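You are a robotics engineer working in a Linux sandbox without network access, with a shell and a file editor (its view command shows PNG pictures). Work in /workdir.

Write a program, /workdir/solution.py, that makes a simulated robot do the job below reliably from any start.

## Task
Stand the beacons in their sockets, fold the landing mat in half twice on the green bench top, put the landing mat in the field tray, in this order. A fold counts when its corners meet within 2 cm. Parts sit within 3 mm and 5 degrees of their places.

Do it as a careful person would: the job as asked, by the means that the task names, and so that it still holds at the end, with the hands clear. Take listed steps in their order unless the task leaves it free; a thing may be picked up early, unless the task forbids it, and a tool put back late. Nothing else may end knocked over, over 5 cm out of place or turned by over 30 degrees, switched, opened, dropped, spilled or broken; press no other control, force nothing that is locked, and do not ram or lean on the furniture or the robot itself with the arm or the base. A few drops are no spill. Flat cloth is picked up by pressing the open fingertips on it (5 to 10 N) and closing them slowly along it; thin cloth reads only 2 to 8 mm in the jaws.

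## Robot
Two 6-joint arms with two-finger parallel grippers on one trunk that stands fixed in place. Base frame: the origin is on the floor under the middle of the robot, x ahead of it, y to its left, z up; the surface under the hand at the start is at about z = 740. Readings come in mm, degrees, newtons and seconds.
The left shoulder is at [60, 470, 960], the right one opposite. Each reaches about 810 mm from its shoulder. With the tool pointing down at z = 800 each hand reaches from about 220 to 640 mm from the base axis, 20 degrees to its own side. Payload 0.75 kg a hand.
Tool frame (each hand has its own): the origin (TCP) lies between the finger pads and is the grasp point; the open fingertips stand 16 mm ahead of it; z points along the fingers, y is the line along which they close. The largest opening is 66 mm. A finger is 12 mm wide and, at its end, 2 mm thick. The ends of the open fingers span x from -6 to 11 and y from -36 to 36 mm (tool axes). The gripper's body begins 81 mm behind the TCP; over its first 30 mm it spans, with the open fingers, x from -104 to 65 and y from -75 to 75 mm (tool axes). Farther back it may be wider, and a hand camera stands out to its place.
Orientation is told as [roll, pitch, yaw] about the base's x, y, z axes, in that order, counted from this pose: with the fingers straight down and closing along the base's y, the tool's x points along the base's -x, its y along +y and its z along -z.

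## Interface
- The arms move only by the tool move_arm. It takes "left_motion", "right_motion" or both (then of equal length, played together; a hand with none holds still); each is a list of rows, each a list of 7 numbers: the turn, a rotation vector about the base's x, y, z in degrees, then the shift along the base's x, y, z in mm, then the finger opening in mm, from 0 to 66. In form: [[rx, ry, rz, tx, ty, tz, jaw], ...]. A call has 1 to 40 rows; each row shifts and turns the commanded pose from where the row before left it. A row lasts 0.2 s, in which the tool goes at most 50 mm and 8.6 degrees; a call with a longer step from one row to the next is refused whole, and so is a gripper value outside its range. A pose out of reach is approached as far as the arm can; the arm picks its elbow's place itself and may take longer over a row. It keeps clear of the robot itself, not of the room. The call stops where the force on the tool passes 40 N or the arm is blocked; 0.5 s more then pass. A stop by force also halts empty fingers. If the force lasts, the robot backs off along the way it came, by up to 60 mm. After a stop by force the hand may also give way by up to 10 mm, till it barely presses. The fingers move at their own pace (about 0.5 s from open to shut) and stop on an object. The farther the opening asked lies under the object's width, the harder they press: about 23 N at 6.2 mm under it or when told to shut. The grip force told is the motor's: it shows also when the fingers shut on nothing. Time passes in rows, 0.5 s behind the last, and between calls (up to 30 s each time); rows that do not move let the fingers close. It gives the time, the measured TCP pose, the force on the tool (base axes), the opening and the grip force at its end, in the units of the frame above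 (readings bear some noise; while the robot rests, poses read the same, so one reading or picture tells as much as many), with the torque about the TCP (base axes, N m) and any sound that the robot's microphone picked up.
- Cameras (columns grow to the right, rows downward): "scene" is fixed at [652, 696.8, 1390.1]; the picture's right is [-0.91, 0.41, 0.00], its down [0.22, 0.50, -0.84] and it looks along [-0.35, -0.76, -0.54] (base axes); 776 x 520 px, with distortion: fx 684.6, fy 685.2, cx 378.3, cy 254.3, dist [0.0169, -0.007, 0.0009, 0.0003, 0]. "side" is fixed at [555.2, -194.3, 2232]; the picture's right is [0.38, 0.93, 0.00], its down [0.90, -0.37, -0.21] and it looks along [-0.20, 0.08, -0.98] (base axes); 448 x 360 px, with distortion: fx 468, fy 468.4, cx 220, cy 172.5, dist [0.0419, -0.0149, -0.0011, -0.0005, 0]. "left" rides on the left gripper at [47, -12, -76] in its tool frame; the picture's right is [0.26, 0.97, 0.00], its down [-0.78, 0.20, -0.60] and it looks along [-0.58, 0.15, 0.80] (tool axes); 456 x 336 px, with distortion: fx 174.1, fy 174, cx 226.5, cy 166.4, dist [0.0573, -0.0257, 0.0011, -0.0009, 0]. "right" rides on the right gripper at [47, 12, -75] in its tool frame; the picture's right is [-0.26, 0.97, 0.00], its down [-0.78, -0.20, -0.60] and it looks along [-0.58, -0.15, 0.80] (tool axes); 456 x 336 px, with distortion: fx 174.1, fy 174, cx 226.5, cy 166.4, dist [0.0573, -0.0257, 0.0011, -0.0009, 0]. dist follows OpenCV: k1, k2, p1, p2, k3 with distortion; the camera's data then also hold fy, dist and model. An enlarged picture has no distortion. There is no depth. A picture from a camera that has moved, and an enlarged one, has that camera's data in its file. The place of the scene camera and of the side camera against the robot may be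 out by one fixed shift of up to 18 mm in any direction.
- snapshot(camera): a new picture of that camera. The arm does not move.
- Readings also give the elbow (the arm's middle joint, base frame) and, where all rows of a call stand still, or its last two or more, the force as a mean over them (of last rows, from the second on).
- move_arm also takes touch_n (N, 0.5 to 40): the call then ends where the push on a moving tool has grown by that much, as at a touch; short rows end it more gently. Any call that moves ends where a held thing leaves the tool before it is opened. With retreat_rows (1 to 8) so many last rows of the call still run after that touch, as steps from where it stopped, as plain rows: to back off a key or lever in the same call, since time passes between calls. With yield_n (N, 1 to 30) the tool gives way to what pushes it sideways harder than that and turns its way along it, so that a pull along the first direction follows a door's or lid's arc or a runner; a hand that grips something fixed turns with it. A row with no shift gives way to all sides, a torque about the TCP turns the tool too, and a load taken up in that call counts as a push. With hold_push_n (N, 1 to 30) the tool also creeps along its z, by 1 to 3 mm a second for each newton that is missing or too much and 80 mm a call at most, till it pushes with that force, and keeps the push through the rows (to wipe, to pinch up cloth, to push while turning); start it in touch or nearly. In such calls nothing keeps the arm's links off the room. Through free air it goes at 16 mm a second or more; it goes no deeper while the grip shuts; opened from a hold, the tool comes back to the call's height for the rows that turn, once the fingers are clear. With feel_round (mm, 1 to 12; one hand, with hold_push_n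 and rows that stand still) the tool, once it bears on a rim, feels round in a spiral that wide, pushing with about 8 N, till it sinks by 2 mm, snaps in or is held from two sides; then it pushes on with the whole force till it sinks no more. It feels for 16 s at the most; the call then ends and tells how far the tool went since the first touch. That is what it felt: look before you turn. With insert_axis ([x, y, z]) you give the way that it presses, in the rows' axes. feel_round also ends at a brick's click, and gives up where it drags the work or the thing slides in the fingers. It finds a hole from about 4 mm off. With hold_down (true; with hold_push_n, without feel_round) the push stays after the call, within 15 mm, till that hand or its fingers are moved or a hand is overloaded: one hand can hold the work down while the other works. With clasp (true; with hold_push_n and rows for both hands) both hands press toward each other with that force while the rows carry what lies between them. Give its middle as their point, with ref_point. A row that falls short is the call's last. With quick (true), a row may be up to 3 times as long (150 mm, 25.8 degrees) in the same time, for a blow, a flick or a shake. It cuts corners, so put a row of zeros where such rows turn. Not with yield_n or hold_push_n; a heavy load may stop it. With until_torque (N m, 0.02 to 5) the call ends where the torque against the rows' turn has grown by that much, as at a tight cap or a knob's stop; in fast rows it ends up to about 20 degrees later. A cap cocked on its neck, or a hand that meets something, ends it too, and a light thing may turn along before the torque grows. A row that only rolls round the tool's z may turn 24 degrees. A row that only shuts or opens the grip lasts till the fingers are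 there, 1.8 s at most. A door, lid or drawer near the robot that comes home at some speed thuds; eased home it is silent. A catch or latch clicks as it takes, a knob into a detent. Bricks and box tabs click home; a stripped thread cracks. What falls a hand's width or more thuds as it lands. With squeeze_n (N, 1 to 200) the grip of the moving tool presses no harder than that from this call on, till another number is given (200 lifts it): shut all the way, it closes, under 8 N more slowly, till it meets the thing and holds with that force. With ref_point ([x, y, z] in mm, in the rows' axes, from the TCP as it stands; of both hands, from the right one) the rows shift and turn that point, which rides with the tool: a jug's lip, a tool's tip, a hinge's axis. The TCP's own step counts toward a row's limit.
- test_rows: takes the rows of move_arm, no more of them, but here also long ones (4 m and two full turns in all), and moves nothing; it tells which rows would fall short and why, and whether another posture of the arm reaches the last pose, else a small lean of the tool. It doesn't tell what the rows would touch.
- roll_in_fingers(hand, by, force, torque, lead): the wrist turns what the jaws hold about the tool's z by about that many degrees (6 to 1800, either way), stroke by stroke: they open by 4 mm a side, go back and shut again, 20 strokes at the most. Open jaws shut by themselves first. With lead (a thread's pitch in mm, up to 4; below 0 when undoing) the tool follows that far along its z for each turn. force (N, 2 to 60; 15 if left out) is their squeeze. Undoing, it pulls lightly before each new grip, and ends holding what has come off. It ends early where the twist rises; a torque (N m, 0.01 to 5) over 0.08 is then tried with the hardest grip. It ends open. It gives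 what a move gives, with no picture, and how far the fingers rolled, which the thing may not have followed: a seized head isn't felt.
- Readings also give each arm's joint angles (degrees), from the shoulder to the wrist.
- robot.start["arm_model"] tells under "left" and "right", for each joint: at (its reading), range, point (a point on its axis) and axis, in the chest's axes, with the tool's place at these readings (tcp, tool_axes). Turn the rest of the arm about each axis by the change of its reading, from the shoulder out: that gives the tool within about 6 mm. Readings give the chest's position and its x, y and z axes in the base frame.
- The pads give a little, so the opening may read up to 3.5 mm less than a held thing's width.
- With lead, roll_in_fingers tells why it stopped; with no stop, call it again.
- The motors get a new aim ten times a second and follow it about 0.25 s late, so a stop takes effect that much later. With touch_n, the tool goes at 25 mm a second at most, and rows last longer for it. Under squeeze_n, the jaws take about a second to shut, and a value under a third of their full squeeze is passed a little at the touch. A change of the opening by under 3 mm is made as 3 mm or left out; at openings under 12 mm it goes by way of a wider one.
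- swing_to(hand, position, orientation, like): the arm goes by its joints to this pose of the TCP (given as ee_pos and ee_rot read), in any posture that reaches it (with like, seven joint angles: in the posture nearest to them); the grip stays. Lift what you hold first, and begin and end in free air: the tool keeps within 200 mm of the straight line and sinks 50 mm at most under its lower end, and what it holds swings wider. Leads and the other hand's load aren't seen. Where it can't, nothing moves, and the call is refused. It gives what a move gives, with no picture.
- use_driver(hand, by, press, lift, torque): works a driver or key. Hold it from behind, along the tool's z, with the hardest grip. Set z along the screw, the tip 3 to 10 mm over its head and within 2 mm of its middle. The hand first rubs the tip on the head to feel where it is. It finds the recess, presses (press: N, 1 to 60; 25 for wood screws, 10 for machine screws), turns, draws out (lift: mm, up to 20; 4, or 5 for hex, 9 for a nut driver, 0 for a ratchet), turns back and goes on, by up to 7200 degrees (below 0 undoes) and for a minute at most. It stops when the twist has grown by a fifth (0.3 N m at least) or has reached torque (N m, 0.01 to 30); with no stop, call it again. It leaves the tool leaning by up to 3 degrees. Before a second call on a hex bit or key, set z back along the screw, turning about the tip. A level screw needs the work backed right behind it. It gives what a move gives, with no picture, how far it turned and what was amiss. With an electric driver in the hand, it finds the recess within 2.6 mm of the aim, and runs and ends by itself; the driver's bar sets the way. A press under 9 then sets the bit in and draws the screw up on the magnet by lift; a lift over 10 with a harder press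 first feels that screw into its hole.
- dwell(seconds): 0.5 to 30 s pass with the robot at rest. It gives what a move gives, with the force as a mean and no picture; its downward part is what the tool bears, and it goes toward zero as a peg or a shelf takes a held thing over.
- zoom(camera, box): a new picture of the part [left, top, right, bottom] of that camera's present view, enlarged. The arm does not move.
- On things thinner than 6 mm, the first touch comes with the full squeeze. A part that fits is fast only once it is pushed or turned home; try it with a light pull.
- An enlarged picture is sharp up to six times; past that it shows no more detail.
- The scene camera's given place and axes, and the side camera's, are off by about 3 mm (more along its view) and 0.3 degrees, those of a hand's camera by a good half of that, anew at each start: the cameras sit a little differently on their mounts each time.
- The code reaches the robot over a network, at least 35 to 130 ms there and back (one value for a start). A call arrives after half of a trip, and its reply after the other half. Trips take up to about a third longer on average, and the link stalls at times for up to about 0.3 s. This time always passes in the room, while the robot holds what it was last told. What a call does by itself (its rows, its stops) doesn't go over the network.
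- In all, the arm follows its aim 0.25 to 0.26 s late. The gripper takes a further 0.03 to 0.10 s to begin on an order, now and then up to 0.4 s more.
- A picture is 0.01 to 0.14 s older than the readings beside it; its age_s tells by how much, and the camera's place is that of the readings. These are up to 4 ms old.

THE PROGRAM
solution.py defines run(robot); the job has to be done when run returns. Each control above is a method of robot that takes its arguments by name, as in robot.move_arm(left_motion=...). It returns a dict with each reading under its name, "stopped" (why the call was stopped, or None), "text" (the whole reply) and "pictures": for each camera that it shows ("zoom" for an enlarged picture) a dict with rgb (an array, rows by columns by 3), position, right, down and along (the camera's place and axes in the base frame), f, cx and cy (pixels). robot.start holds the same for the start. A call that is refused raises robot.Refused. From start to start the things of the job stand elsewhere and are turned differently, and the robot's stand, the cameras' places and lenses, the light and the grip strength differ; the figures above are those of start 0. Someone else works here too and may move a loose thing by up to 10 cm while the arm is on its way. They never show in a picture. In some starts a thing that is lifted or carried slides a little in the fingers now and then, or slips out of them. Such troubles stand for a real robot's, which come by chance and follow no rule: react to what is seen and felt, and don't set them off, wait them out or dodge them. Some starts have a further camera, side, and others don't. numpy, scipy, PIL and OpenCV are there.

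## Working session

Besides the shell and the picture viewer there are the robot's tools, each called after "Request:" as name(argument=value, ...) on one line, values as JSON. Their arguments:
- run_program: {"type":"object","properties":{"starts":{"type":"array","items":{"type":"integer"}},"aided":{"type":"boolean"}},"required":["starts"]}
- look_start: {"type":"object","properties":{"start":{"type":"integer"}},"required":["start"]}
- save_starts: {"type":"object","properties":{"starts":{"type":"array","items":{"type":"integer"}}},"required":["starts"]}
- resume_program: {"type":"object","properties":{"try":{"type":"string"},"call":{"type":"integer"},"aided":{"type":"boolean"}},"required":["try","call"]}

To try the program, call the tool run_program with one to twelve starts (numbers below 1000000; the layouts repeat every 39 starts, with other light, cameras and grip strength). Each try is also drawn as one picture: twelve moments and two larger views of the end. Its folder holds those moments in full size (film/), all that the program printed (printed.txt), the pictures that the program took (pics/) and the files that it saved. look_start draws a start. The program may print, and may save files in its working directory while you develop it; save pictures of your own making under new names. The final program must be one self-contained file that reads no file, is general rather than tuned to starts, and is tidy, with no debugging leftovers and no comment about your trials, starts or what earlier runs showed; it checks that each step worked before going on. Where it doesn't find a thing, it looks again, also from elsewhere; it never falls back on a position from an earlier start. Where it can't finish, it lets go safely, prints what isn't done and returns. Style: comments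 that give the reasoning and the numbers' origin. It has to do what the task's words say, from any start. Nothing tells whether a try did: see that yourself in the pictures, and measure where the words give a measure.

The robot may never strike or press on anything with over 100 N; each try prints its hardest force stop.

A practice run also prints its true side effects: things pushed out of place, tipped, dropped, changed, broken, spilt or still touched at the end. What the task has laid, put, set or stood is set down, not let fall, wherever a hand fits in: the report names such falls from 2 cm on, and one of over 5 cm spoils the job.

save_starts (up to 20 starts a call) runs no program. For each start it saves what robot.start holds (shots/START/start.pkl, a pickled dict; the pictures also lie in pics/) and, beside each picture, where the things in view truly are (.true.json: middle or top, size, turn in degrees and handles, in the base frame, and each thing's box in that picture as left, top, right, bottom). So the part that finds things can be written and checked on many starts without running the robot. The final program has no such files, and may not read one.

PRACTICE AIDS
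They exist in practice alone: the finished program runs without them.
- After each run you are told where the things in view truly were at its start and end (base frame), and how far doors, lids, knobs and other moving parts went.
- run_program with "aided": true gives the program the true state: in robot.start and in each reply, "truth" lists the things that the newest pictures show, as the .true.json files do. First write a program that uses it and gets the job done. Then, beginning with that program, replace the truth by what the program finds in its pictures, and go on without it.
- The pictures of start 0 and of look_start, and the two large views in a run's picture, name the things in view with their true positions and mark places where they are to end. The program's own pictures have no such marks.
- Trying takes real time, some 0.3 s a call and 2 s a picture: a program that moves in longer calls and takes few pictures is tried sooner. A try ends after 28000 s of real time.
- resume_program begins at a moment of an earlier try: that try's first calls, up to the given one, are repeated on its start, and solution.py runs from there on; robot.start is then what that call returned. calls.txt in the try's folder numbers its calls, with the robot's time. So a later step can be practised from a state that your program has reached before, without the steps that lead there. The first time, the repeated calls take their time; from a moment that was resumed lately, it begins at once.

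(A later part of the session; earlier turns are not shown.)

```bash
cd /workdir; cat src/10_geometry.py src/20_vision.py; cat dev/kv.py dev/mock.py build.py
```

```text
import copy
import itertools
import re
from functools import cached_property
from typing import NamedTuple

import cv2
import numpy as np
from scipy.spatial.transform import Rotation

# Lengths are in mm, angles in degrees, forces in N; places are in the base frame.
BENCH = 740.0            # height of the bench top, from the task
TIP = 16.0               # the fingertips stand this far ahead of the TCP
WIDE = 66.0              # largest opening
UPPER_ARM, FOREARM, WRIST = 305.8, 300.0, 199.7   # link lengths, from the arm model
SHOULDER = {"left": np.array([60.0, 470.0, 960.0]), "right": np.array([60.0, -470.0, 960.0])}
STAND_FRONT, STAND_TOP = 173.0, 846.0             # the robot's own stand, triangulated in pictures
FINGERS_DOWN = np.diag([-1.0, 1.0, -1.0])         # tool axes at roll = pitch = yaw = 0
UP = np.array([0.0, 0.0, 1.0])


class Pose(NamedTuple):
    """Place of a TCP and the tool's axes (as columns)."""
    p: np.ndarray
    R: np.ndarray

    def shifted(self, by):
        return Pose(self.p + by, self.R)


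def unit(v):
    v = np.asarray(v, float)
    return v / max(np.linalg.norm(v), 1e-9)


def norm(v):
    return np.linalg.norm(v, axis=-1)


def at_height(xy, z):
    return np.array([xy[0], xy[1], z], float)


def way(angle):
    """Level unit vector (x, y) of a heading."""
    return np.array([np.cos(np.radians(angle)), np.sin(np.radians(angle))])


def heading_of(v):
    return float(np.degrees(np.arctan2(v[1], v[0])))


def wrap(angle):
    return (angle + 180.0) % 360.0 - 180.0


def left_of(v):
    """The (x, y) vector or vectors turned a quarter turn to the left."""
    return np.stack([-v[..., 1], v[..., 0]], -1)


def turn(vector):
    return Rotation.from_rotvec(vector, degrees=True).as_matrix()


def turn_vector(R):
    return Rotation.from_matrix(R).as_rotvec(degrees=True)


def tool_axes(heading, lean=0.0):
    """Fingers down, the hand camera looking toward `heading`, the fingertips leaning that way by
    `lean`. The lean is about the closing line, so both fingertips stay at one height."""
    return Rotation.from_euler("yz", [-lean, heading], degrees=True).as_matrix() @ FINGERS_DOWN


def tips_at(point, R):
    """The pose that has the middle between the fingertips at `point`."""
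    return Pose(np.asarray(point, float) - TIP * R[:, 2], R)


def reach_to_spare(side, pose):
    """How much farther out the wrist could go. Joint 2 ends with the upper arm 9 degrees above
    level, which shortens the reach for wrists below that line."""
    d = pose.p - WRIST * pose.R[:, 2] - SHOULDER[side]
    out = np.hypot(d[0], d[1])
    if d[2] > out * np.tan(np.radians(9.0)):
        return UPPER_ARM + FOREARM - np.hypot(out, d[2])
    elbow = UPPER_ARM * way(9.0)
    if out < elbow[0]:
        return FOREARM
    return FOREARM - np.hypot(out - elbow[0], d[2] - elbow[1])


def reaching(side, point, R, sideways=False):
    """The pose with the fingertips at `point` and the axes R, tipped away from the shoulder (or
    only along y) by as little as brings it well within reach."""
    axis = at_height(-left_of(unit((point - SHOULDER[side])[:2] * [not sideways, 1])), 0)
    poses = [tips_at(point, turn(tilt * axis) @ R) for tilt in range(0, 57, 4)]
    return next((pose for pose in poses if reach_to_spare(side, pose) > 20), poses[-1])


# The hand's bulk as boxes in tool axes: finger rail, hand camera, the housing opposite it, wrist.
HAND_BOXES = np.array([[(-35, -76, -125), (30, 76, -81)], [(30, -32, -100), (66, 32, -60)],
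                       [(-104, -28, -150), (-35, 28, -81)], [(-40, -45, -230), (40, 45, -125)]], float)
HAND = np.array([corner for low, high in HAND_BOXES for corner in itertools.product(*zip(low, high))])


def stand_clearance(pose):
    corners = pose.p + HAND @ pose.R.T
    return np.maximum(corners[:, 0] - STAND_FRONT, corners[:, 2] - STAND_TOP).min()


def gap_between(a, b):
    """The gap between two hands that stand in a row along their x axes, whatever their offset sideways."""
    def one_way(a, b):
        corners = ((a.p + HAND @ a.R.T - b.p) @ b.R)[:, None, ::2]
        return norm(corners - np.clip(corners, HAND_BOXES[:, 0, ::2], HAND_BOXES[:, 1, ::2])).min()
    return min(one_way(a, b), one_way(b, a))


def elbow_of(side, pose):
    """The elbow's place (elbow up) for a pose."""
    d = pose.p - WRIST * pose.R[:, 2] - SHOULDER[side]
    out, far = np.hypot(d[0], d[1]), min(norm(d), UPPER_ARM + FOREARM - 1)
    rise = np.arctan2(d[2], out) + np.arccos((UPPER_ARM**2 + far**2 - FOREARM**2) / (2 * UPPER_ARM * far))
    return SHOULDER[side] + UPPER_ARM * at_height(np.cos(rise) * d[:2] / out, np.sin(rise))


def arm_balls(side, pose):
    """Balls (x, y, z, radius) that cover an arm, to tell what it hides from a camera."""
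    wrist, elbow = pose.p - WRIST * pose.R[:, 2], elbow_of(side, pose)
    balls = [(*(a + (b - a) * t), 55.0)
             for a, b in ((SHOULDER[side] - 110 * UP, SHOULDER[side]), (SHOULDER[side], elbow), (elbow, wrist))
             for t in np.linspace(0, 1, 8)]
    hand = [(0, 0, -170, 55), (0, 0, -120, 55), (0, 50, -100, 50), (0, -50, -100, 50), (-75, 0, -120, 55),
            (45, 0, -85, 32), (0, 35, -50, 42), (0, -35, -50, 42), (0, 25, -5, 30), (0, -25, -5, 30)]
    return np.array(balls + [(*(pose.p + pose.R @ ball[:3]), ball[3]) for ball in hand])


def hidden(eye, points, balls):
    """Which points an eye cannot see for the balls or for the robot's stand."""
    d = points - eye
    far = norm(d)
    d = d / far[:, None]
    out = np.zeros(len(points), bool)
    for *middle, radius in balls:
        to = np.array(middle) - eye
        along = d @ to
        out |= (along > 0) & (along < far + radius) & (to @ to - along**2 < radius**2)
    if eye[2] > STAND_TOP:
        crossing = eye[0] + d[:, 0] * (STAND_TOP - eye[2]) / np.minimum(d[:, 2], -1e-6)
        out |= crossing < STAND_FRONT + 4
    return out


# ---------------------------------------------------------------- pictures

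GREEN, ORANGE, YELLOW, AMBER = range(4)   # bench, mat, sockets, beacon domes


class View:
    """A picture with its camera. `blind` marks pixels that show the robot itself."""

    def __init__(self, picture, name=""):
        self.name = name
        self.rgb = np.asarray(picture["rgb"])
        self.eye = np.array(picture["position"], float)
        self.axes = np.array([picture["right"], picture["down"], picture["along"]], float)
        self.f = np.array([picture["f"], picture.get("fy", picture["f"])], float)
        self.centre = np.array([picture["cx"], picture["cy"]], float)
        self.dist = np.array(picture.get("dist", np.zeros(5)), float)
        self.size = np.array(self.rgb.shape[1::-1])
        self.blind = np.zeros(self.rgb.shape[:2], bool)

    def correct(self, R, shift, pivot):
        """Turn the camera about `pivot` and shift it."""
        self.eye = pivot + shift + R @ (self.eye - pivot)
        self.axes = self.axes @ R.T

    def project(self, points):
        q = (np.asarray(points, float) - self.eye) @ self.axes.T
        x, y = (q[..., k] / np.maximum(q[..., 2], 1e-3) for k in (0, 1))
        k1, k2, p1, p2, k3 = self.dist
        r = np.minimum(x * x + y * y, 3.0)    # the lens model folds back outside the picture
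        gain = 1 + r * (k1 + r * (k2 + r * k3))
        uv = np.stack([x * gain + 2 * p1 * x * y + p2 * (r + 2 * x * x),
                       y * gain + p1 * (r + 2 * y * y) + 2 * p2 * x * y], -1) * self.f + self.centre
        return np.where((q[..., 2:] > 5) & (np.abs(x) + np.abs(y) < 6)[..., None], uv, -1e4)

    def rays(self, uv):
        K = np.array([[self.f[0], 0, self.centre[0]], [0, self.f[1], self.centre[1]], [0, 0, 1]])
        flat = cv2.undistortPoints(np.array(uv, float).reshape(-1, 1, 2), K, self.dist).reshape(-1, 2)
        return np.c_[flat, np.ones(len(flat))] @ self.axes

    def on_plane(self, uv, z=BENCH):
        d = self.rays(uv)
        return self.eye + d * ((z - self.eye[2]) / np.minimum(d[:, 2], -1e-3))[:, None]

    def inside(self, uv, margin=2):
        return ((uv >= margin) & (uv <= self.size - 1 - margin)).all(-1)

    def sees(self, points):
        uv = self.project(points)
        return self.inside(uv) & (self.sample(self.blind, uv) == 0)

    @staticmethod
    def sample(image, uv):
        uv = np.asarray(uv, np.float32)
        grid = uv.reshape(len(uv), -1, 2)
        got = cv2.remap(np.asarray(image, np.float32), grid[..., 0], grid[..., 1], cv2.INTER_LINEAR,
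                        borderMode=cv2.BORDER_REPLICATE)
        return got.reshape(uv.shape[:-1] + image.shape[2:])

    @cached_property
    def smooth(self):
        return balanced(cv2.GaussianBlur(self.rgb.astype(np.float32), (0, 0), 0.8))

    @cached_property
    def masks(self):
        return colour_masks(self.smooth)

    @cached_property
    def levels(self):
        """For each colour a measure that is linear in the pixel, so its steepest step is the edge."""
        r, g, b = np.moveaxis(self.smooth, 2, 0)
        return [2 * g - r - b, r - g, (r + g) / 2 - b, r - b]

    def edges_along(self, colour, uv, normal, reach):
        """From each pixel, the distance along its normal to the nearest place where the colour
        ends (nan where there is none within reach)."""
        t = np.arange(-reach - 3, reach + 4.0)
        line = uv[:, None] + normal[:, None] * t[:, None]
        level, there = self.sample(self.levels[colour], line), self.sample(self.masks[colour], line) > 0.5
        bad = (self.sample(self.blind, line) > 0) | ~self.inside(line, 1)
        step = level[:, :-2] - level[:, 2:]
        before, here, after = step[:, 1:-3], step[:, 2:-2], step[:, 3:-1]
        ok = ((here >= before) & (here > after) & (here > np.maximum(0.2 * level[:, :-6], 4))
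              & (there[:, :-6] | there[:, 1:-5]) & ~(there[:, 5:-1] & there[:, 6:]) & ~bad[:, :-6] & ~bad[:, 6:])
        offset = t[3:-3] + 0.5 * (before - after) / np.minimum(before + after - 2 * here, -1e-6)
        best = np.where(ok, np.abs(offset), np.inf).argmin(1)
        rows = np.arange(len(uv))
        return np.where(ok[rows, best], offset[rows, best], np.nan)


def log_ratios(rgb):
    """u = log(green / red) and v = log(green / blue), which brightness leaves alone, and the brightness."""
    r, g, b = np.moveaxis(np.asarray(rgb, np.float32) + 8, -1, 0)
    return np.log(g / r), np.log(g / b), np.maximum(r, g)


def balanced(rgb):
    """The picture without its camera's colour cast. A cast moves all colours along u + v = 0, and
    the bench, at (0.30, 0.14) in neutral light, shows by how much."""
    u, v, top = log_ratios(rgb[::4, ::4])
    bench = (u + v > 0.27) & (u > 0) & (v > -0.2) & (v < 0.5) & (top > 42)
    cast = np.median((u - v)[bench]) / 2 - 0.08 if bench.mean() > 0.03 else 0.0
    return rgb * np.exp([cast, 0.0, -cast], dtype=np.float32)


def colour_masks(rgb):
    """Colour classes: the bench lies at u + v = 0.44, the mat at (-0.75, 0.65), the domes at
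    u = -0.44 and the sockets at u = -0.2, both with v over 0.7."""
    u, v, top = log_ratios(rgb)
    return [(u + v > 0.27) & (u > 0.08) & (v > -0.1) & (v < 0.4) & (top > 42),
            (u < -0.42) & (v > 0.25) & (v < -1.45 * u) & (top > 75),
            (u > -0.33) & (u < 0) & (v > 0.5) & (top > 55),
            (u <= -0.29) & (v > 0.5) & (v > -1.55 * u) & (top > 48)]


def finger_shadow(view, pose, opening):
    """Pixels of a hand's picture that its own fingers cover: hulls of the tapering fingers, with
    a margin for the camera's mount."""
    mask = np.zeros(view.rgb.shape[:2], np.uint8)
    hull = np.array([(x, y, z) for xs, ys, z in (((-7, 8), (-1, 3), 17), ((-14, 19), (-1, 27), -45),
                                                 ((-14, 19), (-1, 27), -80)) for x in xs for y in ys], float)
    for sign in (-1, 1):
        points = (hull + [0, opening / 2, 0]) * [1, sign, 1]
        q = (points @ pose.R.T + pose.p - view.eye) @ view.axes.T
        uv = q[:, :2] / np.maximum(q[:, 2:], 4) * view.f + view.centre
        cv2.fillConvexPoly(mask, cv2.convexHull(np.clip(uv, -5e3, 5e3).astype(np.int32)), 1)
    return cv2.dilate(mask, np.ones((9, 9), np.uint8)) > 0


def arm_shadow(view, balls):
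    """Pixels whose sight of the bench the arms or the stand cut off (worked out on a coarse grid)."""
    w, h = view.size
    u, v = np.meshgrid(np.arange(2, w, 4.0), np.arange(2, h, 4.0))
    cut = hidden(view.eye, view.on_plane(np.c_[u.ravel(), v.ravel()]), balls).reshape(u.shape)
    return cv2.resize(cut.astype(np.uint8), (int(w), int(h)), interpolation=cv2.INTER_NEAREST) > 0


# A mark is a point on an edge where a colour ends: x, y, foot and top height of the wall that it
# belongs to (equal for flat edges), the normal (x, y) out of the colour, and the colour.

def edge_marks(view, colour, spacing=5.0):
    """Marks for the edges of a colour in a picture, taken to lie on the bench."""
    mask = cv2.morphologyEx(view.masks[colour].astype(np.uint8), cv2.MORPH_OPEN, np.ones((3, 3), np.uint8))
    rims = [c[:, 0].astype(float) for c in cv2.findContours(mask, cv2.RETR_LIST, cv2.CHAIN_APPROX_NONE)[0]
            if len(c) > 60]
    if not rims:
        return np.zeros((0, 7))
    uv = np.vstack(rims)
    run = np.vstack([np.roll(c, -3, 0) - np.roll(c, 3, 0) for c in rims])
    straight = norm(run) > 5
    uv, normal = uv[straight], left_of(run[straight]) / norm(run[straight])[:, None]
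    offset = view.edges_along(colour, uv, normal, 3)
    found = np.isfinite(offset)
    if not found.any():
        return np.zeros((0, 7))
    uv, normal = uv[found] + normal[found] * offset[found, None], normal[found]
    points = view.on_plane(uv, BENCH + 0.5)
    outward = left_of((view.on_plane(uv + left_of(normal), BENCH + 0.5) - points)[:, :2])
    outward *= np.sign((outward * (view.on_plane(uv + normal, BENCH + 0.5) - points)[:, :2]).sum(1))[:, None]
    marks = np.c_[points, points[:, 2], outward / np.maximum(norm(outward), 1e-9)[:, None], np.full(len(uv), colour)]
    return marks[np.unique(np.round(marks[:, :2] / spacing), axis=0, return_index=True)[1]]


def marks_in_picture(view, marks):
    """The marks' points as the camera sees them (a wall's foot where its face shows, else its
    top), their pixels, their normals in the picture and the pixels per mm across them."""
    outward = np.c_[marks[:, 4:6], np.zeros(len(marks))]
    facing = ((view.eye[:2] - marks[:, :2]) * outward[:, :2]).sum(1) > 0
    points = np.c_[marks[:, :2], np.where(facing == (marks[:, 6] != GREEN), marks[:, 2], marks[:, 3])]
    uv = view.project(points)
    normal = left_of(view.project(points + np.cross(UP, outward)) - uv)
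    normal /= np.maximum(norm(normal), 1e-9)[:, None]
    scale = (normal * (view.project(points + outward) - uv)).sum(1)
    return points, uv, normal * np.sign(scale)[:, None], np.abs(scale)


class Fit(NamedTuple):
    """A camera's correction (turn vector, shift), its standard errors, and which marks were in
    sight and which of those were met."""
    turn: np.ndarray
    shift: np.ndarray
    spread: np.ndarray
    in_sight: np.ndarray
    met: np.ndarray


def locate(view, marks, pivot, doubt, reaches=(30, 24, 16, 10, 6, 4, 4), slack=1.0, first=(0, 0, 0)):
    """The correction of a view's camera that lays the marks on the picture's edges. `doubt` holds
    the prior errors of the turn and of the shift; `slack` is how far (mm) a good mark may be off."""
    view.masks, view.levels     # worked out once, before the view is copied
    start, x = copy.copy(view), np.r_[first, np.zeros(3)]
    prior = np.diag(1 / np.concatenate([np.broadcast_to(d, 3) for d in doubt])**2.0)
    information = prior

    def moved(by):
        other = copy.copy(start)
        other.correct(turn(by[:3]), by[3:], pivot)
        return other

    for reach in reaches:
        points, uv, normal, scale = marks_in_picture(moved(x), marks)
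        in_sight = view.inside(uv, 4) & (view.sample(view.blind, uv) == 0)
        offset = np.full(len(marks), np.nan)
        for colour in np.unique(marks[in_sight, 6]).astype(int):
            some = in_sight & (marks[:, 6] == colour)
            offset[some] = view.edges_along(colour, uv[some], normal[some], reach)
        met = np.isfinite(offset)
        if met.sum() < 10:
            met[:] = False
            break
        points, normal, goal = points[met], normal[met], (uv + normal * offset[:, None])[met]
        noise = np.hypot(0.5, slack * scale[met])
        for _ in range(4):
            now = moved(x).project(points)
            miss = ((goal - now) * normal).sum(1)
            J = np.stack([((moved(x + d).project(points) - now) * normal).sum(1) / 0.05 for d in 0.05 * np.eye(6)], 1)
            # Geman-McClure weights drop raised cloth and wrong matches; neighbouring marks err
            # alike, so each counts as a tenth of a measurement.
            weight = 0.1 / noise**2 / (1 + (miss / np.maximum(noise, reach / 6))**2)**2
            information = J.T @ (J * weight[:, None]) + prior
            x = x + np.linalg.solve(information, J.T @ (weight * miss) - prior @ x)
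        met[met] = np.abs(miss) < 2 * noise
    return Fit(x[:3], x[3:], np.sqrt(np.diag(np.linalg.inv(information))), in_sight, met)


class Plan:
    """The bench seen from straight above at 1 mm a pixel, pieced together from views; the first
    view that shows a place paints it."""

    def __init__(self, views, low, high, z=BENCH + 1):
        self.low = np.floor(low)
        x, y = np.meshgrid(*(np.arange(a, b) for a, b in zip(self.low, high)))
        points = np.dstack([x, y, np.full(x.shape, z)])
        self.rgb, self.known = np.zeros(points.shape, np.float32), np.zeros(x.shape, bool)
        for view in views:
            uv = view.project(points)
            new = view.inside(uv) & (view.sample(view.blind, uv) == 0) & ~self.known
            self.rgb[new] = view.sample(view.smooth, uv)[new]
            self.known |= new
        self.masks = [mask & self.known for mask in colour_masks(self.rgb)]

    def at(self, image, xy):
        return View.sample(image, np.asarray(xy) - self.low)


def disc(radius):
    return cv2.getStructuringElement(cv2.MORPH_ELLIPSE, (2 * radius + 1, 2 * radius + 1))


def morph(mask, operation, radius):
    return cv2.morphologyEx(mask.astype(np.uint8), operation, disc(radius)) > 0
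#!/usr/bin/env python3
"""kv.py ncols width view_index pkl... -> view/a.png (view_index may be a comma list; pN = plan of view N)"""
import sys, pickle, cv2, numpy as np, os
exec(open('/workdir/dev/lib.py').read())
def load(f):
    d = pickle.load(open(f, 'rb')); vs = []
    for w in d['views']:
        v = View.__new__(View); v.__dict__.update(w); vs.append(v)
    d['views'] = vs; return d
if __name__ == '__main__':
    nc, w, idx = int(sys.argv[1]), int(sys.argv[2]), sys.argv[3].split(','); ims = []
    for f in sys.argv[4:]:
        d = load(f)
        for i in idx:
            if i[0] == 'p':
                v = d['views'][int(i[1:])]; o = d['own'][:, :2]; c = (o.min(0) + o.max(0)) / 2; h = np.array([max(130, np.ptp(o[:, 0]) / 2 + 50), max(130, np.ptp(o[:, 1]) / 2 + 40)])
                if 'fold1' in f: c[0] += 70
                if 'fold2' in f or 'gath' in f or 'end' in f: c += [60, -60]
                P = Plan([v], c - h, c + h); im = np.clip(P.rgb, 0, 255).astype(np.uint8)
                for k, p in enumerate(o): cv2.circle(im, tuple(int(x) for x in p - P.low), 2, [(0, 0, 255), (0, 255, 255), (255, 0, 255), (255, 255, 0)][k], -1)
                im = np.ascontiguousarray(im.transpose(1, 0, 2)[::-1, ::-1])
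            else: im = d['views'][int(i)].rgb
            im = cv2.resize(im[..., ::-1], (w, int(im.shape[0] * w / im.shape[1])), interpolation=cv2.INTER_AREA if w < im.shape[1] else cv2.INTER_CUBIC)
            cv2.putText(im, f.split('/')[-2].split('start')[-1] + ' ' + os.path.basename(f)[:-4], (3, 14), 0, 0.45, (0, 255, 255), 1); ims.append(im)
    H = max(i.shape[0] for i in ims); ims = [np.pad(i, ((0, H - i.shape[0]), (0, 0), (0, 0))) for i in ims]
    while len(ims) % nc: ims.append(np.zeros_like(ims[0]))
    cv2.imwrite('/workdir/view/a.png', np.vstack([np.hstack(ims[r:r + nc]) for r in range(0, len(ims), nc)]))
"""Dry run of the cloth code on an ideal robot with drawn pictures: catches typos only."""
import sys, os, pickle, numpy as np
os.makedirs('/tmp/mock', exist_ok=True); os.chdir('/tmp/mock'); os.system('rm -f *')
exec(open('/workdir/solution.py').read())
st = pickle.load(open('/workdir/shots/1/start.pkl', 'rb'))
SH = dict(flat=[(301, 219), (331, -110), (660, -80), (630, 250)], strip=[(315, 110), (315, -230), (480, -230), (480, 110)], packet=[(320, 55), (320, -110), (480, -110), (480, 55)])
class Fake:
    class Refused(Exception): pass
    def __init__(s):
        s.start = dict(st); s.r = {k: v for k, v in st.items() if k != 'pictures'}; s.shape = 'flat'; s.start['truth'] = s.truth(); s.tq = 0
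        s.cam = {}
        for h in SIDES:
            p, R = s.pose(h); c = st['pictures'][h]
            s.cam[h] = R.T @ (np.array(c['position']) - p), np.array([c[k] for k in ('right', 'down', 'along')]) @ R
    def truth(s): return [dict(name='landing mat', own_corners=[[*p, 740] for p in (SH[s.shape] if s.shape != 'packet' else [(480, 55)] * 4)], top_z=750, lies_open=.5)]
    def pose(s, h): return np.array(s.r[h + '_ee_pos'], float), Rotation.from_euler('xyz', s.r[h + '_ee_rot'], degrees=True).as_matrix() @ FINGERS_DOWN
    def move_arm(s, left_motion=None, right_motion=None, **o):
        assert left_motion is None or right_motion is None or len(left_motion) == len(right_motion)
        for h, rows in zip(SIDES, (left_motion, right_motion)):
            if rows is None: continue
            assert 1 <= len(rows) <= 40; p, R = s.pose(h)
            for r in rows:
                assert norm(r[:3]) <= 8.6 and norm(r[3:6]) <= 50 and 0 <= r[6] <= 66, r
                p = p + r[3:6]; R = turn(r[:3]) @ R
            if 'hold_push_n' in o: p[2] = 740 - 16 * R[2, 2]
            w = np.array(rows[0][:3]); s.r[h + '_torque'] = list(-0.4 * unit(w) * (R[:, 2] @ np.cross(unit(w), UP) < 0))
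            s.r[h + '_ee_pos'] = list(p); s.r[h + '_ee_rot'] = list(Rotation.from_matrix(R @ FINGERS_DOWN).as_euler('xyz', degrees=True))
            s.r[h + '_opening'] = max(rows[-1][6], 1.7); s.r[h + '_finger_force'] = 16; n = len(rows)
        s.r['clock'] += 0.2 * n + 0.5
        if left_motion and right_motion and s.r['left_opening'] < 2:
            if s.shape == 'flat' and s.r['left_ee_pos'][2] > 1000: s.shape = 'strip'
            if s.shape == 'strip' and abs(s.r['left_ee_pos'][1] - s.r['right_ee_pos'][1]) < 50 and s.r['left_ee_pos'][2] > 880: s.shape = 'packet'
        if s.shape == 'drag' and s.r['left_opening'] > 5: s.shape = 'packet'
        return dict(s.r, stopped=None, text='')
    def dwell(s, seconds): return dict(s.r, stopped=None, text='')
    def draw(s, c):
        v = View(c); w, h = v.size; u, t = np.meshgrid(np.arange(w * 1.), np.arange(h * 1.)); P = v.on_plane(np.c_[u.ravel(), t.ravel()])[:, :2]
        q = np.array(SH[s.shape], float); d = np.min([(P - a) @ left_of(unit(b - a)) for a, b in zip(q, np.roll(q, -1, 0))], 0)
        im = np.where((d > 8)[:, None], [230, 105, 50], np.where((d > 0)[:, None], [60, 60, 62], [90, 125, 108]))
        return dict(c, rgb=im.reshape(h, w, 3).astype(np.uint8))
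    def snapshot(s, camera):
        c = dict(st['pictures'][camera])
        if camera in SIDES:
            p, R = s.pose(camera); c['position'] = p + R @ s.cam[camera][0]; c['right'], c['down'], c['along'] = s.cam[camera][1] @ R.T
        return dict(pictures={camera: s.draw(c)}, truth=s.truth())
    def zoom(s, camera, box):
        c = dict(st['pictures'][camera]); k = c['rgb'].shape[1] / (box[2] - box[0]); c.update(f=c['f'] * k, fy=c['f'] * k, cx=(c['cx'] - box[0]) * k, cy=(c['cy'] - box[1]) * k, dist=[0] * 5)
        return dict(pictures={'zoom': s.draw(c)}, truth=s.truth())
def survey(self): self.rig.park(); self.rig.fixed_view(self.main); self.tray = Tray(np.array([273., -445]), way(0))
Room.survey = survey; Room.look_at_tray = lambda self: None; Beacons.run = lambda self: None; Beacons.check = lambda self: None
if 'STARTS' in globals():
    for n in map(int, sys.argv[1:] or [0]):
        which = lambda robot: STARTS[n]; run(Fake())
else: run(Fake())
#!/usr/bin/env python3
"""build.py [final] [extra files]: joins src/ into solution.py"""
import sys, glob, re
final = 'final' in sys.argv
extra = [a for a in sys.argv[1:] if a.endswith('.py')]
out = ''
for f in sorted(glob.glob('/workdir/src/*.py')):
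    if final and '_dev' in f: continue
    out += open(f).read()
for f in extra: out += '\n\n' + open(f).read()
if final: out = ''.join(l for l in out.splitlines(True) if '#DEV' not in l)
dest = '/workdir/dev/lib.py' if 'lib' in sys.argv else '/workdir/solution.py'
open(dest, 'w').write(out); compile(out, dest, 'exec'); print(dest, len(out.splitlines()), 'lines')
```

View /workdir/view/a.png

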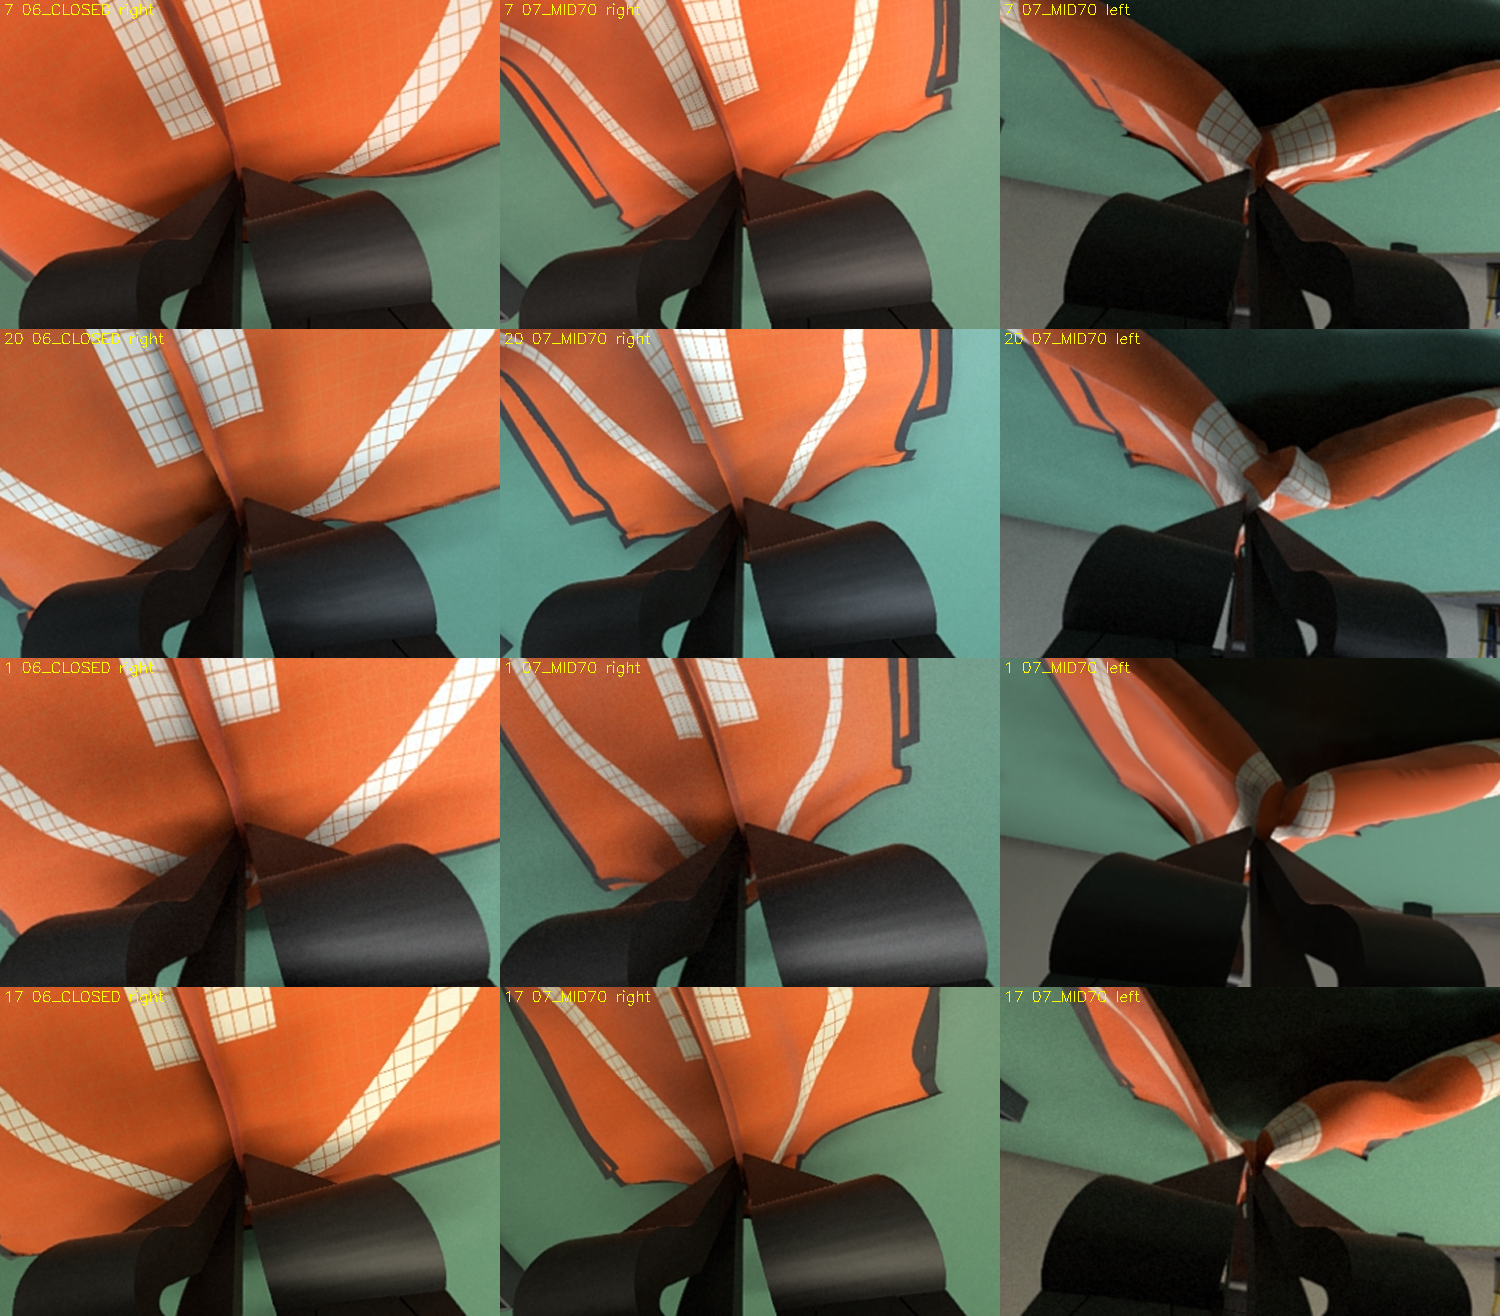

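```bash
cd /workdir; sed -n 95,212p dev/old_60.py; cat dev/e16.py
```

```text
            along = unit(targets["left"] - targets["right"])
            ahead = -left_of(along)
            extra = max(0.0, norm(targets["left"] - targets["right"]) - sum(insets.values()) - span) / 2
            return {side: reaching(side, at_height(targets[side] - out * (insets[side] + extra) * along - (back + release['flop']) * ahead, BENCH + height),
                                   turn(-tilt * at_height(along, 0)) @ axes(side, along), release['sideways'] and side == 'right')
                    for side, out in OUTWARD.items()}

        def arc(angle, tilt=0.0):
            forward, height = (radius - 14) * way(angle)
            return over(radius - forward - release['flop'], height, tilt)

        for angles, reach in (((100, 80), 80), ((50,), 45)):
            self.move([arc(angle) for angle in angles], step=25.0)
            along = unit(targets["left"] - targets["right"])
            for side, out in OUTWARD.items():
                view = rig.hand_view(side)[0]
                tip = corner_near(view, targets[side], out * along - left_of(along), reach)
                targets[side] = targets[side] if tip is None else tip
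                say('AIM', side, tip is not None, rnd(targets[side]), 'nearest true', rnd(min(own()[:, :2] - targets[side], key=norm)))  #DEV
        tilt = release.get('tilt', 0)
        self.move([arc(28, tilt / 2), over(5, 32, tilt)], step=18.0)
        self.move([over(0, release['h'] + 8, tilt)])
        rig.settle(over(0, release['h'], tilt), within=2.5, degrees=2, tries=2)
        self.check(SIDES)
        ahead = at_height(-left_of(unit(targets["left"] - targets["right"])), 0)
        DEV['tips'] = {s: rig.tips(s) for s in SIDES}; dev_state(rig, 'BEFORE', hands=SIDES); say('  aim', rnd(list(targets.values())), 'insets', rnd(list(insets.values())))  #DEV
        kind = release['kind']
        if kind == 'axis':
            rig.set_jaws(dict.fromkeys(SIDES, 12))
            rig.go({side: rig.pose(side).shifted(-55 * rig.pose(side).R[:, 2]) for side in SIDES}, step=12.0)
        elif kind in ('fore', 'back'):
            rig.set_jaws(dict.fromkeys(SIDES, 10))
            rig.go({side: rig.pose(side).shifted((36 if kind == 'fore' else -36) * ahead) for side in SIDES}, step=9.0)
        elif kind == 'wide':
            rig.play({side: [(np.zeros(3), 9 * ahead, jaw) for jaw in (20, 40, 60)] + [(np.zeros(3), 9 * ahead, 60)] * 6 for side in SIDES})
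        say('  swept to', rnd([rig.tips(s) - DEV['tips'][s] for s in SIDES]))  #DEV
        rig.rise(SIDES, 90, 20.0)

    def fold_once(self):
        holds = self.take_near_edge()
        insets = {side: hold.inset for side, hold in holds.items()}
        span = MAT - sum(insets.values()) - 3
        self.spread(span)
        targets = {side: np.array([480.0, MIDLINE + 168 * out]) for side, out in OUTWARD.items()}
        self.fold_over(targets, {side: inset + 3 for side, inset in insets.items()}, span, (MAT - PLEAT) / 2,
                       lambda side, along: tool_axes(heading_of(-OUTWARD[side] * along)), DEV['r1'])

    def end_holds(self, strip):
        """The strip's right end is only 160 mm wide. The right hand stands upright on the two
        corners; the left leans in from the robot's side, as far as it takes to clear the right."""
        corners = sorted((c.tip for c in strip.corners()), key=lambda p: p[1])
        (crease, stack), ends = sorted(corners[:2], key=lambda p: p[0]), sorted(corners[2:], key=lambda p: p[0])
        inward = unit(sum(ends) - crease - stack)
        for lean in range(14, 46, 2):
            holds = {"left": Hold(crease, -left_of(inward), inward, INSET + 1, lean, tilt=5.0),
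                     "right": Hold(stack, -left_of(inward), inward, -22.0, -max(0, lean - 28) / 2, 50.0, 6.0)}
            if (gap_between(holds["left"].pose(), holds["right"].pose()) > 24
                    and reach_to_spare("left", holds["left"].pose()) > 15):
                break
        say('F2 holds', rnd([h.edge for h in holds.values()]), lean, 'gap', rnd(gap_between(holds["left"].pose(), holds["right"].pose())), 'spare', rnd([reach_to_spare(s, holds[s].pose()) for s in SIDES]), 'stand', rnd(stand_clearance(holds['left'].pose())))  #DEV
        return holds, norm(ends[1] - ends[0]), norm(sum(ends) - crease - stack) / 2

    def fold_again(self, strip):
        rig = self.rig
        holds, width, length = self.end_holds(strip)
        rig.go({side: hold.pose(130).shifted([0, 110 * OUTWARD[side], 0]) for side, hold in holds.items()}, step=48.0)
        holds = self.pincher.take(holds)
        DEV['tips'] = {s: rig.tips(s) for s in SIDES}; dev_state(rig, 'HELD2', (400, -130), (520, -10), hands=['right'])  #DEV
        span, x = norm(holds["left"].edge - holds["right"].edge), max(rig.tips("left")[0], 300.0)

        def axes(side, along):
            return tool_axes(heading_of(-along), holds[side].lean)

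        def both(y, height):
            return {side: reaching(side, np.array([x + (side == "right") * span, y, BENCH + height]), axes(side, way(180)))
                    for side in SIDES}

        self.move([both(rig.tips("left")[1] - 10, 70), both(-165, 180)], step=20.0)
        dev_state(rig, 'DRAGGED')  #DEV
        far = np.array([x + span + 22, -165 + np.sqrt((length - PLEAT)**2 - 180**2) + 10])
        self.fold_over({"left": far - [width, 0], "right": far}, {side: abs(hold.inset) for side, hold in holds.items()},
                       span, (length - PLEAT) / 2 + 3, axes, DEV['r2'])

    def flatten(self, point):
        """Press the pleat that the last pinch left."""
        rig = self.rig
        side = min(SIDES, key=lambda side: norm(point - SHOULDER[side][:2]))
        pose = reaching(side, at_height(point, BENCH), tool_axes(-90 * OUTWARD[side]))
        rig.go({side: pose.shifted(90 * UP)}, step=48.0, jaws={side: 14})
        rig.hand_view(side, self.room.marks)
        for height in (50, 35):
            rig.go({side: pose.shifted(height * UP)})
        rig.hold_still([side], 18, hold_push_n=PUSH, insert_axis=DOWN)
        rig.rise([side], 80, 20.0)

    # ---- into the tray

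    def stow(self, packet):
        """Taken by its last crease, the packet trails with its layers in place."""
        rig, room = self.rig, self.room
        corners = sorted((c.tip for c in packet.corners()), key=lambda p: p[1])
        near, far = sorted(corners[:2], key=lambda p: p[0])
        along = way(np.clip(heading_of(far - near), -15, 15))
        depth = (np.mean(corners[2:], 0) - (near + far) / 2) @ left_of(along)
        room.look_at_tray()
        self.pincher.take({"right": Hold((near + far) / 2, along, left_of(along), 0.0, tilt=6.0)})
        tray = room.tray

        def at(left, height):
            return {"right": tips_at(at_height(tray.middle + left * left_of(tray.ahead), BENCH + height), tool_axes(heading_of(tray.ahead)))}

        end = -(depth - PLEAT) / 2 - 12
        rig.rise(["right"], 62)
        self.move([at(215, 62), at(150, 62), at(0, 62), at(end + 15, 38)], step=15.0)
        rig.settle(at(end, 16), within=3, degrees=2)
        say('CARRIED', rig.opening('right'))  #DEV
        rig.set_jaws({"right": 20})
        rig.rise(["right"], 90, 20.0)
STARTS = [1, 2, 3, 6, 7, 8, 11, 14, 16, 19, 24, 33]
def run(robot):
    try: job(robot)
    except Trouble as t: say('GAVE UP', t); print('GAVE UP', t)
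def job(robot):
    n = STARTS.index(which(robot)); DEV['quiet'] = True
    DEV['lay'] = ('slow', 'fast', 'wiggle')[n % 3]
    DEV['r1'] = dict((dict(kind='axis', tilt=35, h=7, flop=-3), dict(kind='fore', h=10, flop=8), dict(kind='back', h=10, flop=-6), dict(kind='wide', h=8, flop=20))[n % 4], sideways=False)
    DEV['r2'] = dict((dict(kind='axis', h=10, flop=-10), dict(kind='fore', h=13, flop=8), dict(kind='back', h=13, flop=-12))[n // 4], sideways=True)
    say('VAR', DEV['lay'], DEV['r1']['kind'], DEV['r2']['kind'])
    rig = Rig(robot); room = Room(rig); room.survey(); set_frame(room, room.look_at_mat())
    Beacons(rig, room).run(); say('BEACONS done', rig.readings['clock'])
    f = Folding(rig, room)
    f.fold_once(); tips = np.array([DEV['tips'][s] for s in SIDES]) - [0, 0, 740]
    strip = f.look((200, -200), (600, 360)); t = own()
    for k in (0, 1): dev_state(rig, 'F1c', t[k, :2] - 50, t[k, :2] + 50)
    say('FOLD1 err', rnd(t[0] - t[3]), rnd(t[1] - t[2]), 'rel tips', rnd(t[:2] - tips), 'open', opened())
    f.fold_again(strip); tips = DEV['tips']['right'] - [0, 0, 740]
    packet = f.look((220, -220), (560, 180)); t = own(); c = t[:, :2].mean(0); dev_state(rig, 'F2', c - [170, 170], c + 40)
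    say('F2 rel tips', rnd(t[1:3] - tips)); report('FOLD2')
    if spread(t) > 80: raise Trouble('fold 2')
    f.flatten(tips[:2] + [15, {'axis': -8, 'fore': 6, 'back': -10}[DEV['r2']['kind']]])
    packet = f.look((220, -220), (560, 180)); dev_state(rig, 'pressed', c - [170, 170], c + 40); report('PRESSED')
    f.stow(packet); rig.park(); dev_state(rig, 'end', room.tray.middle - 140, room.tray.middle + 140); report('END'); say('tray', rnd(room.tray.middle))
```

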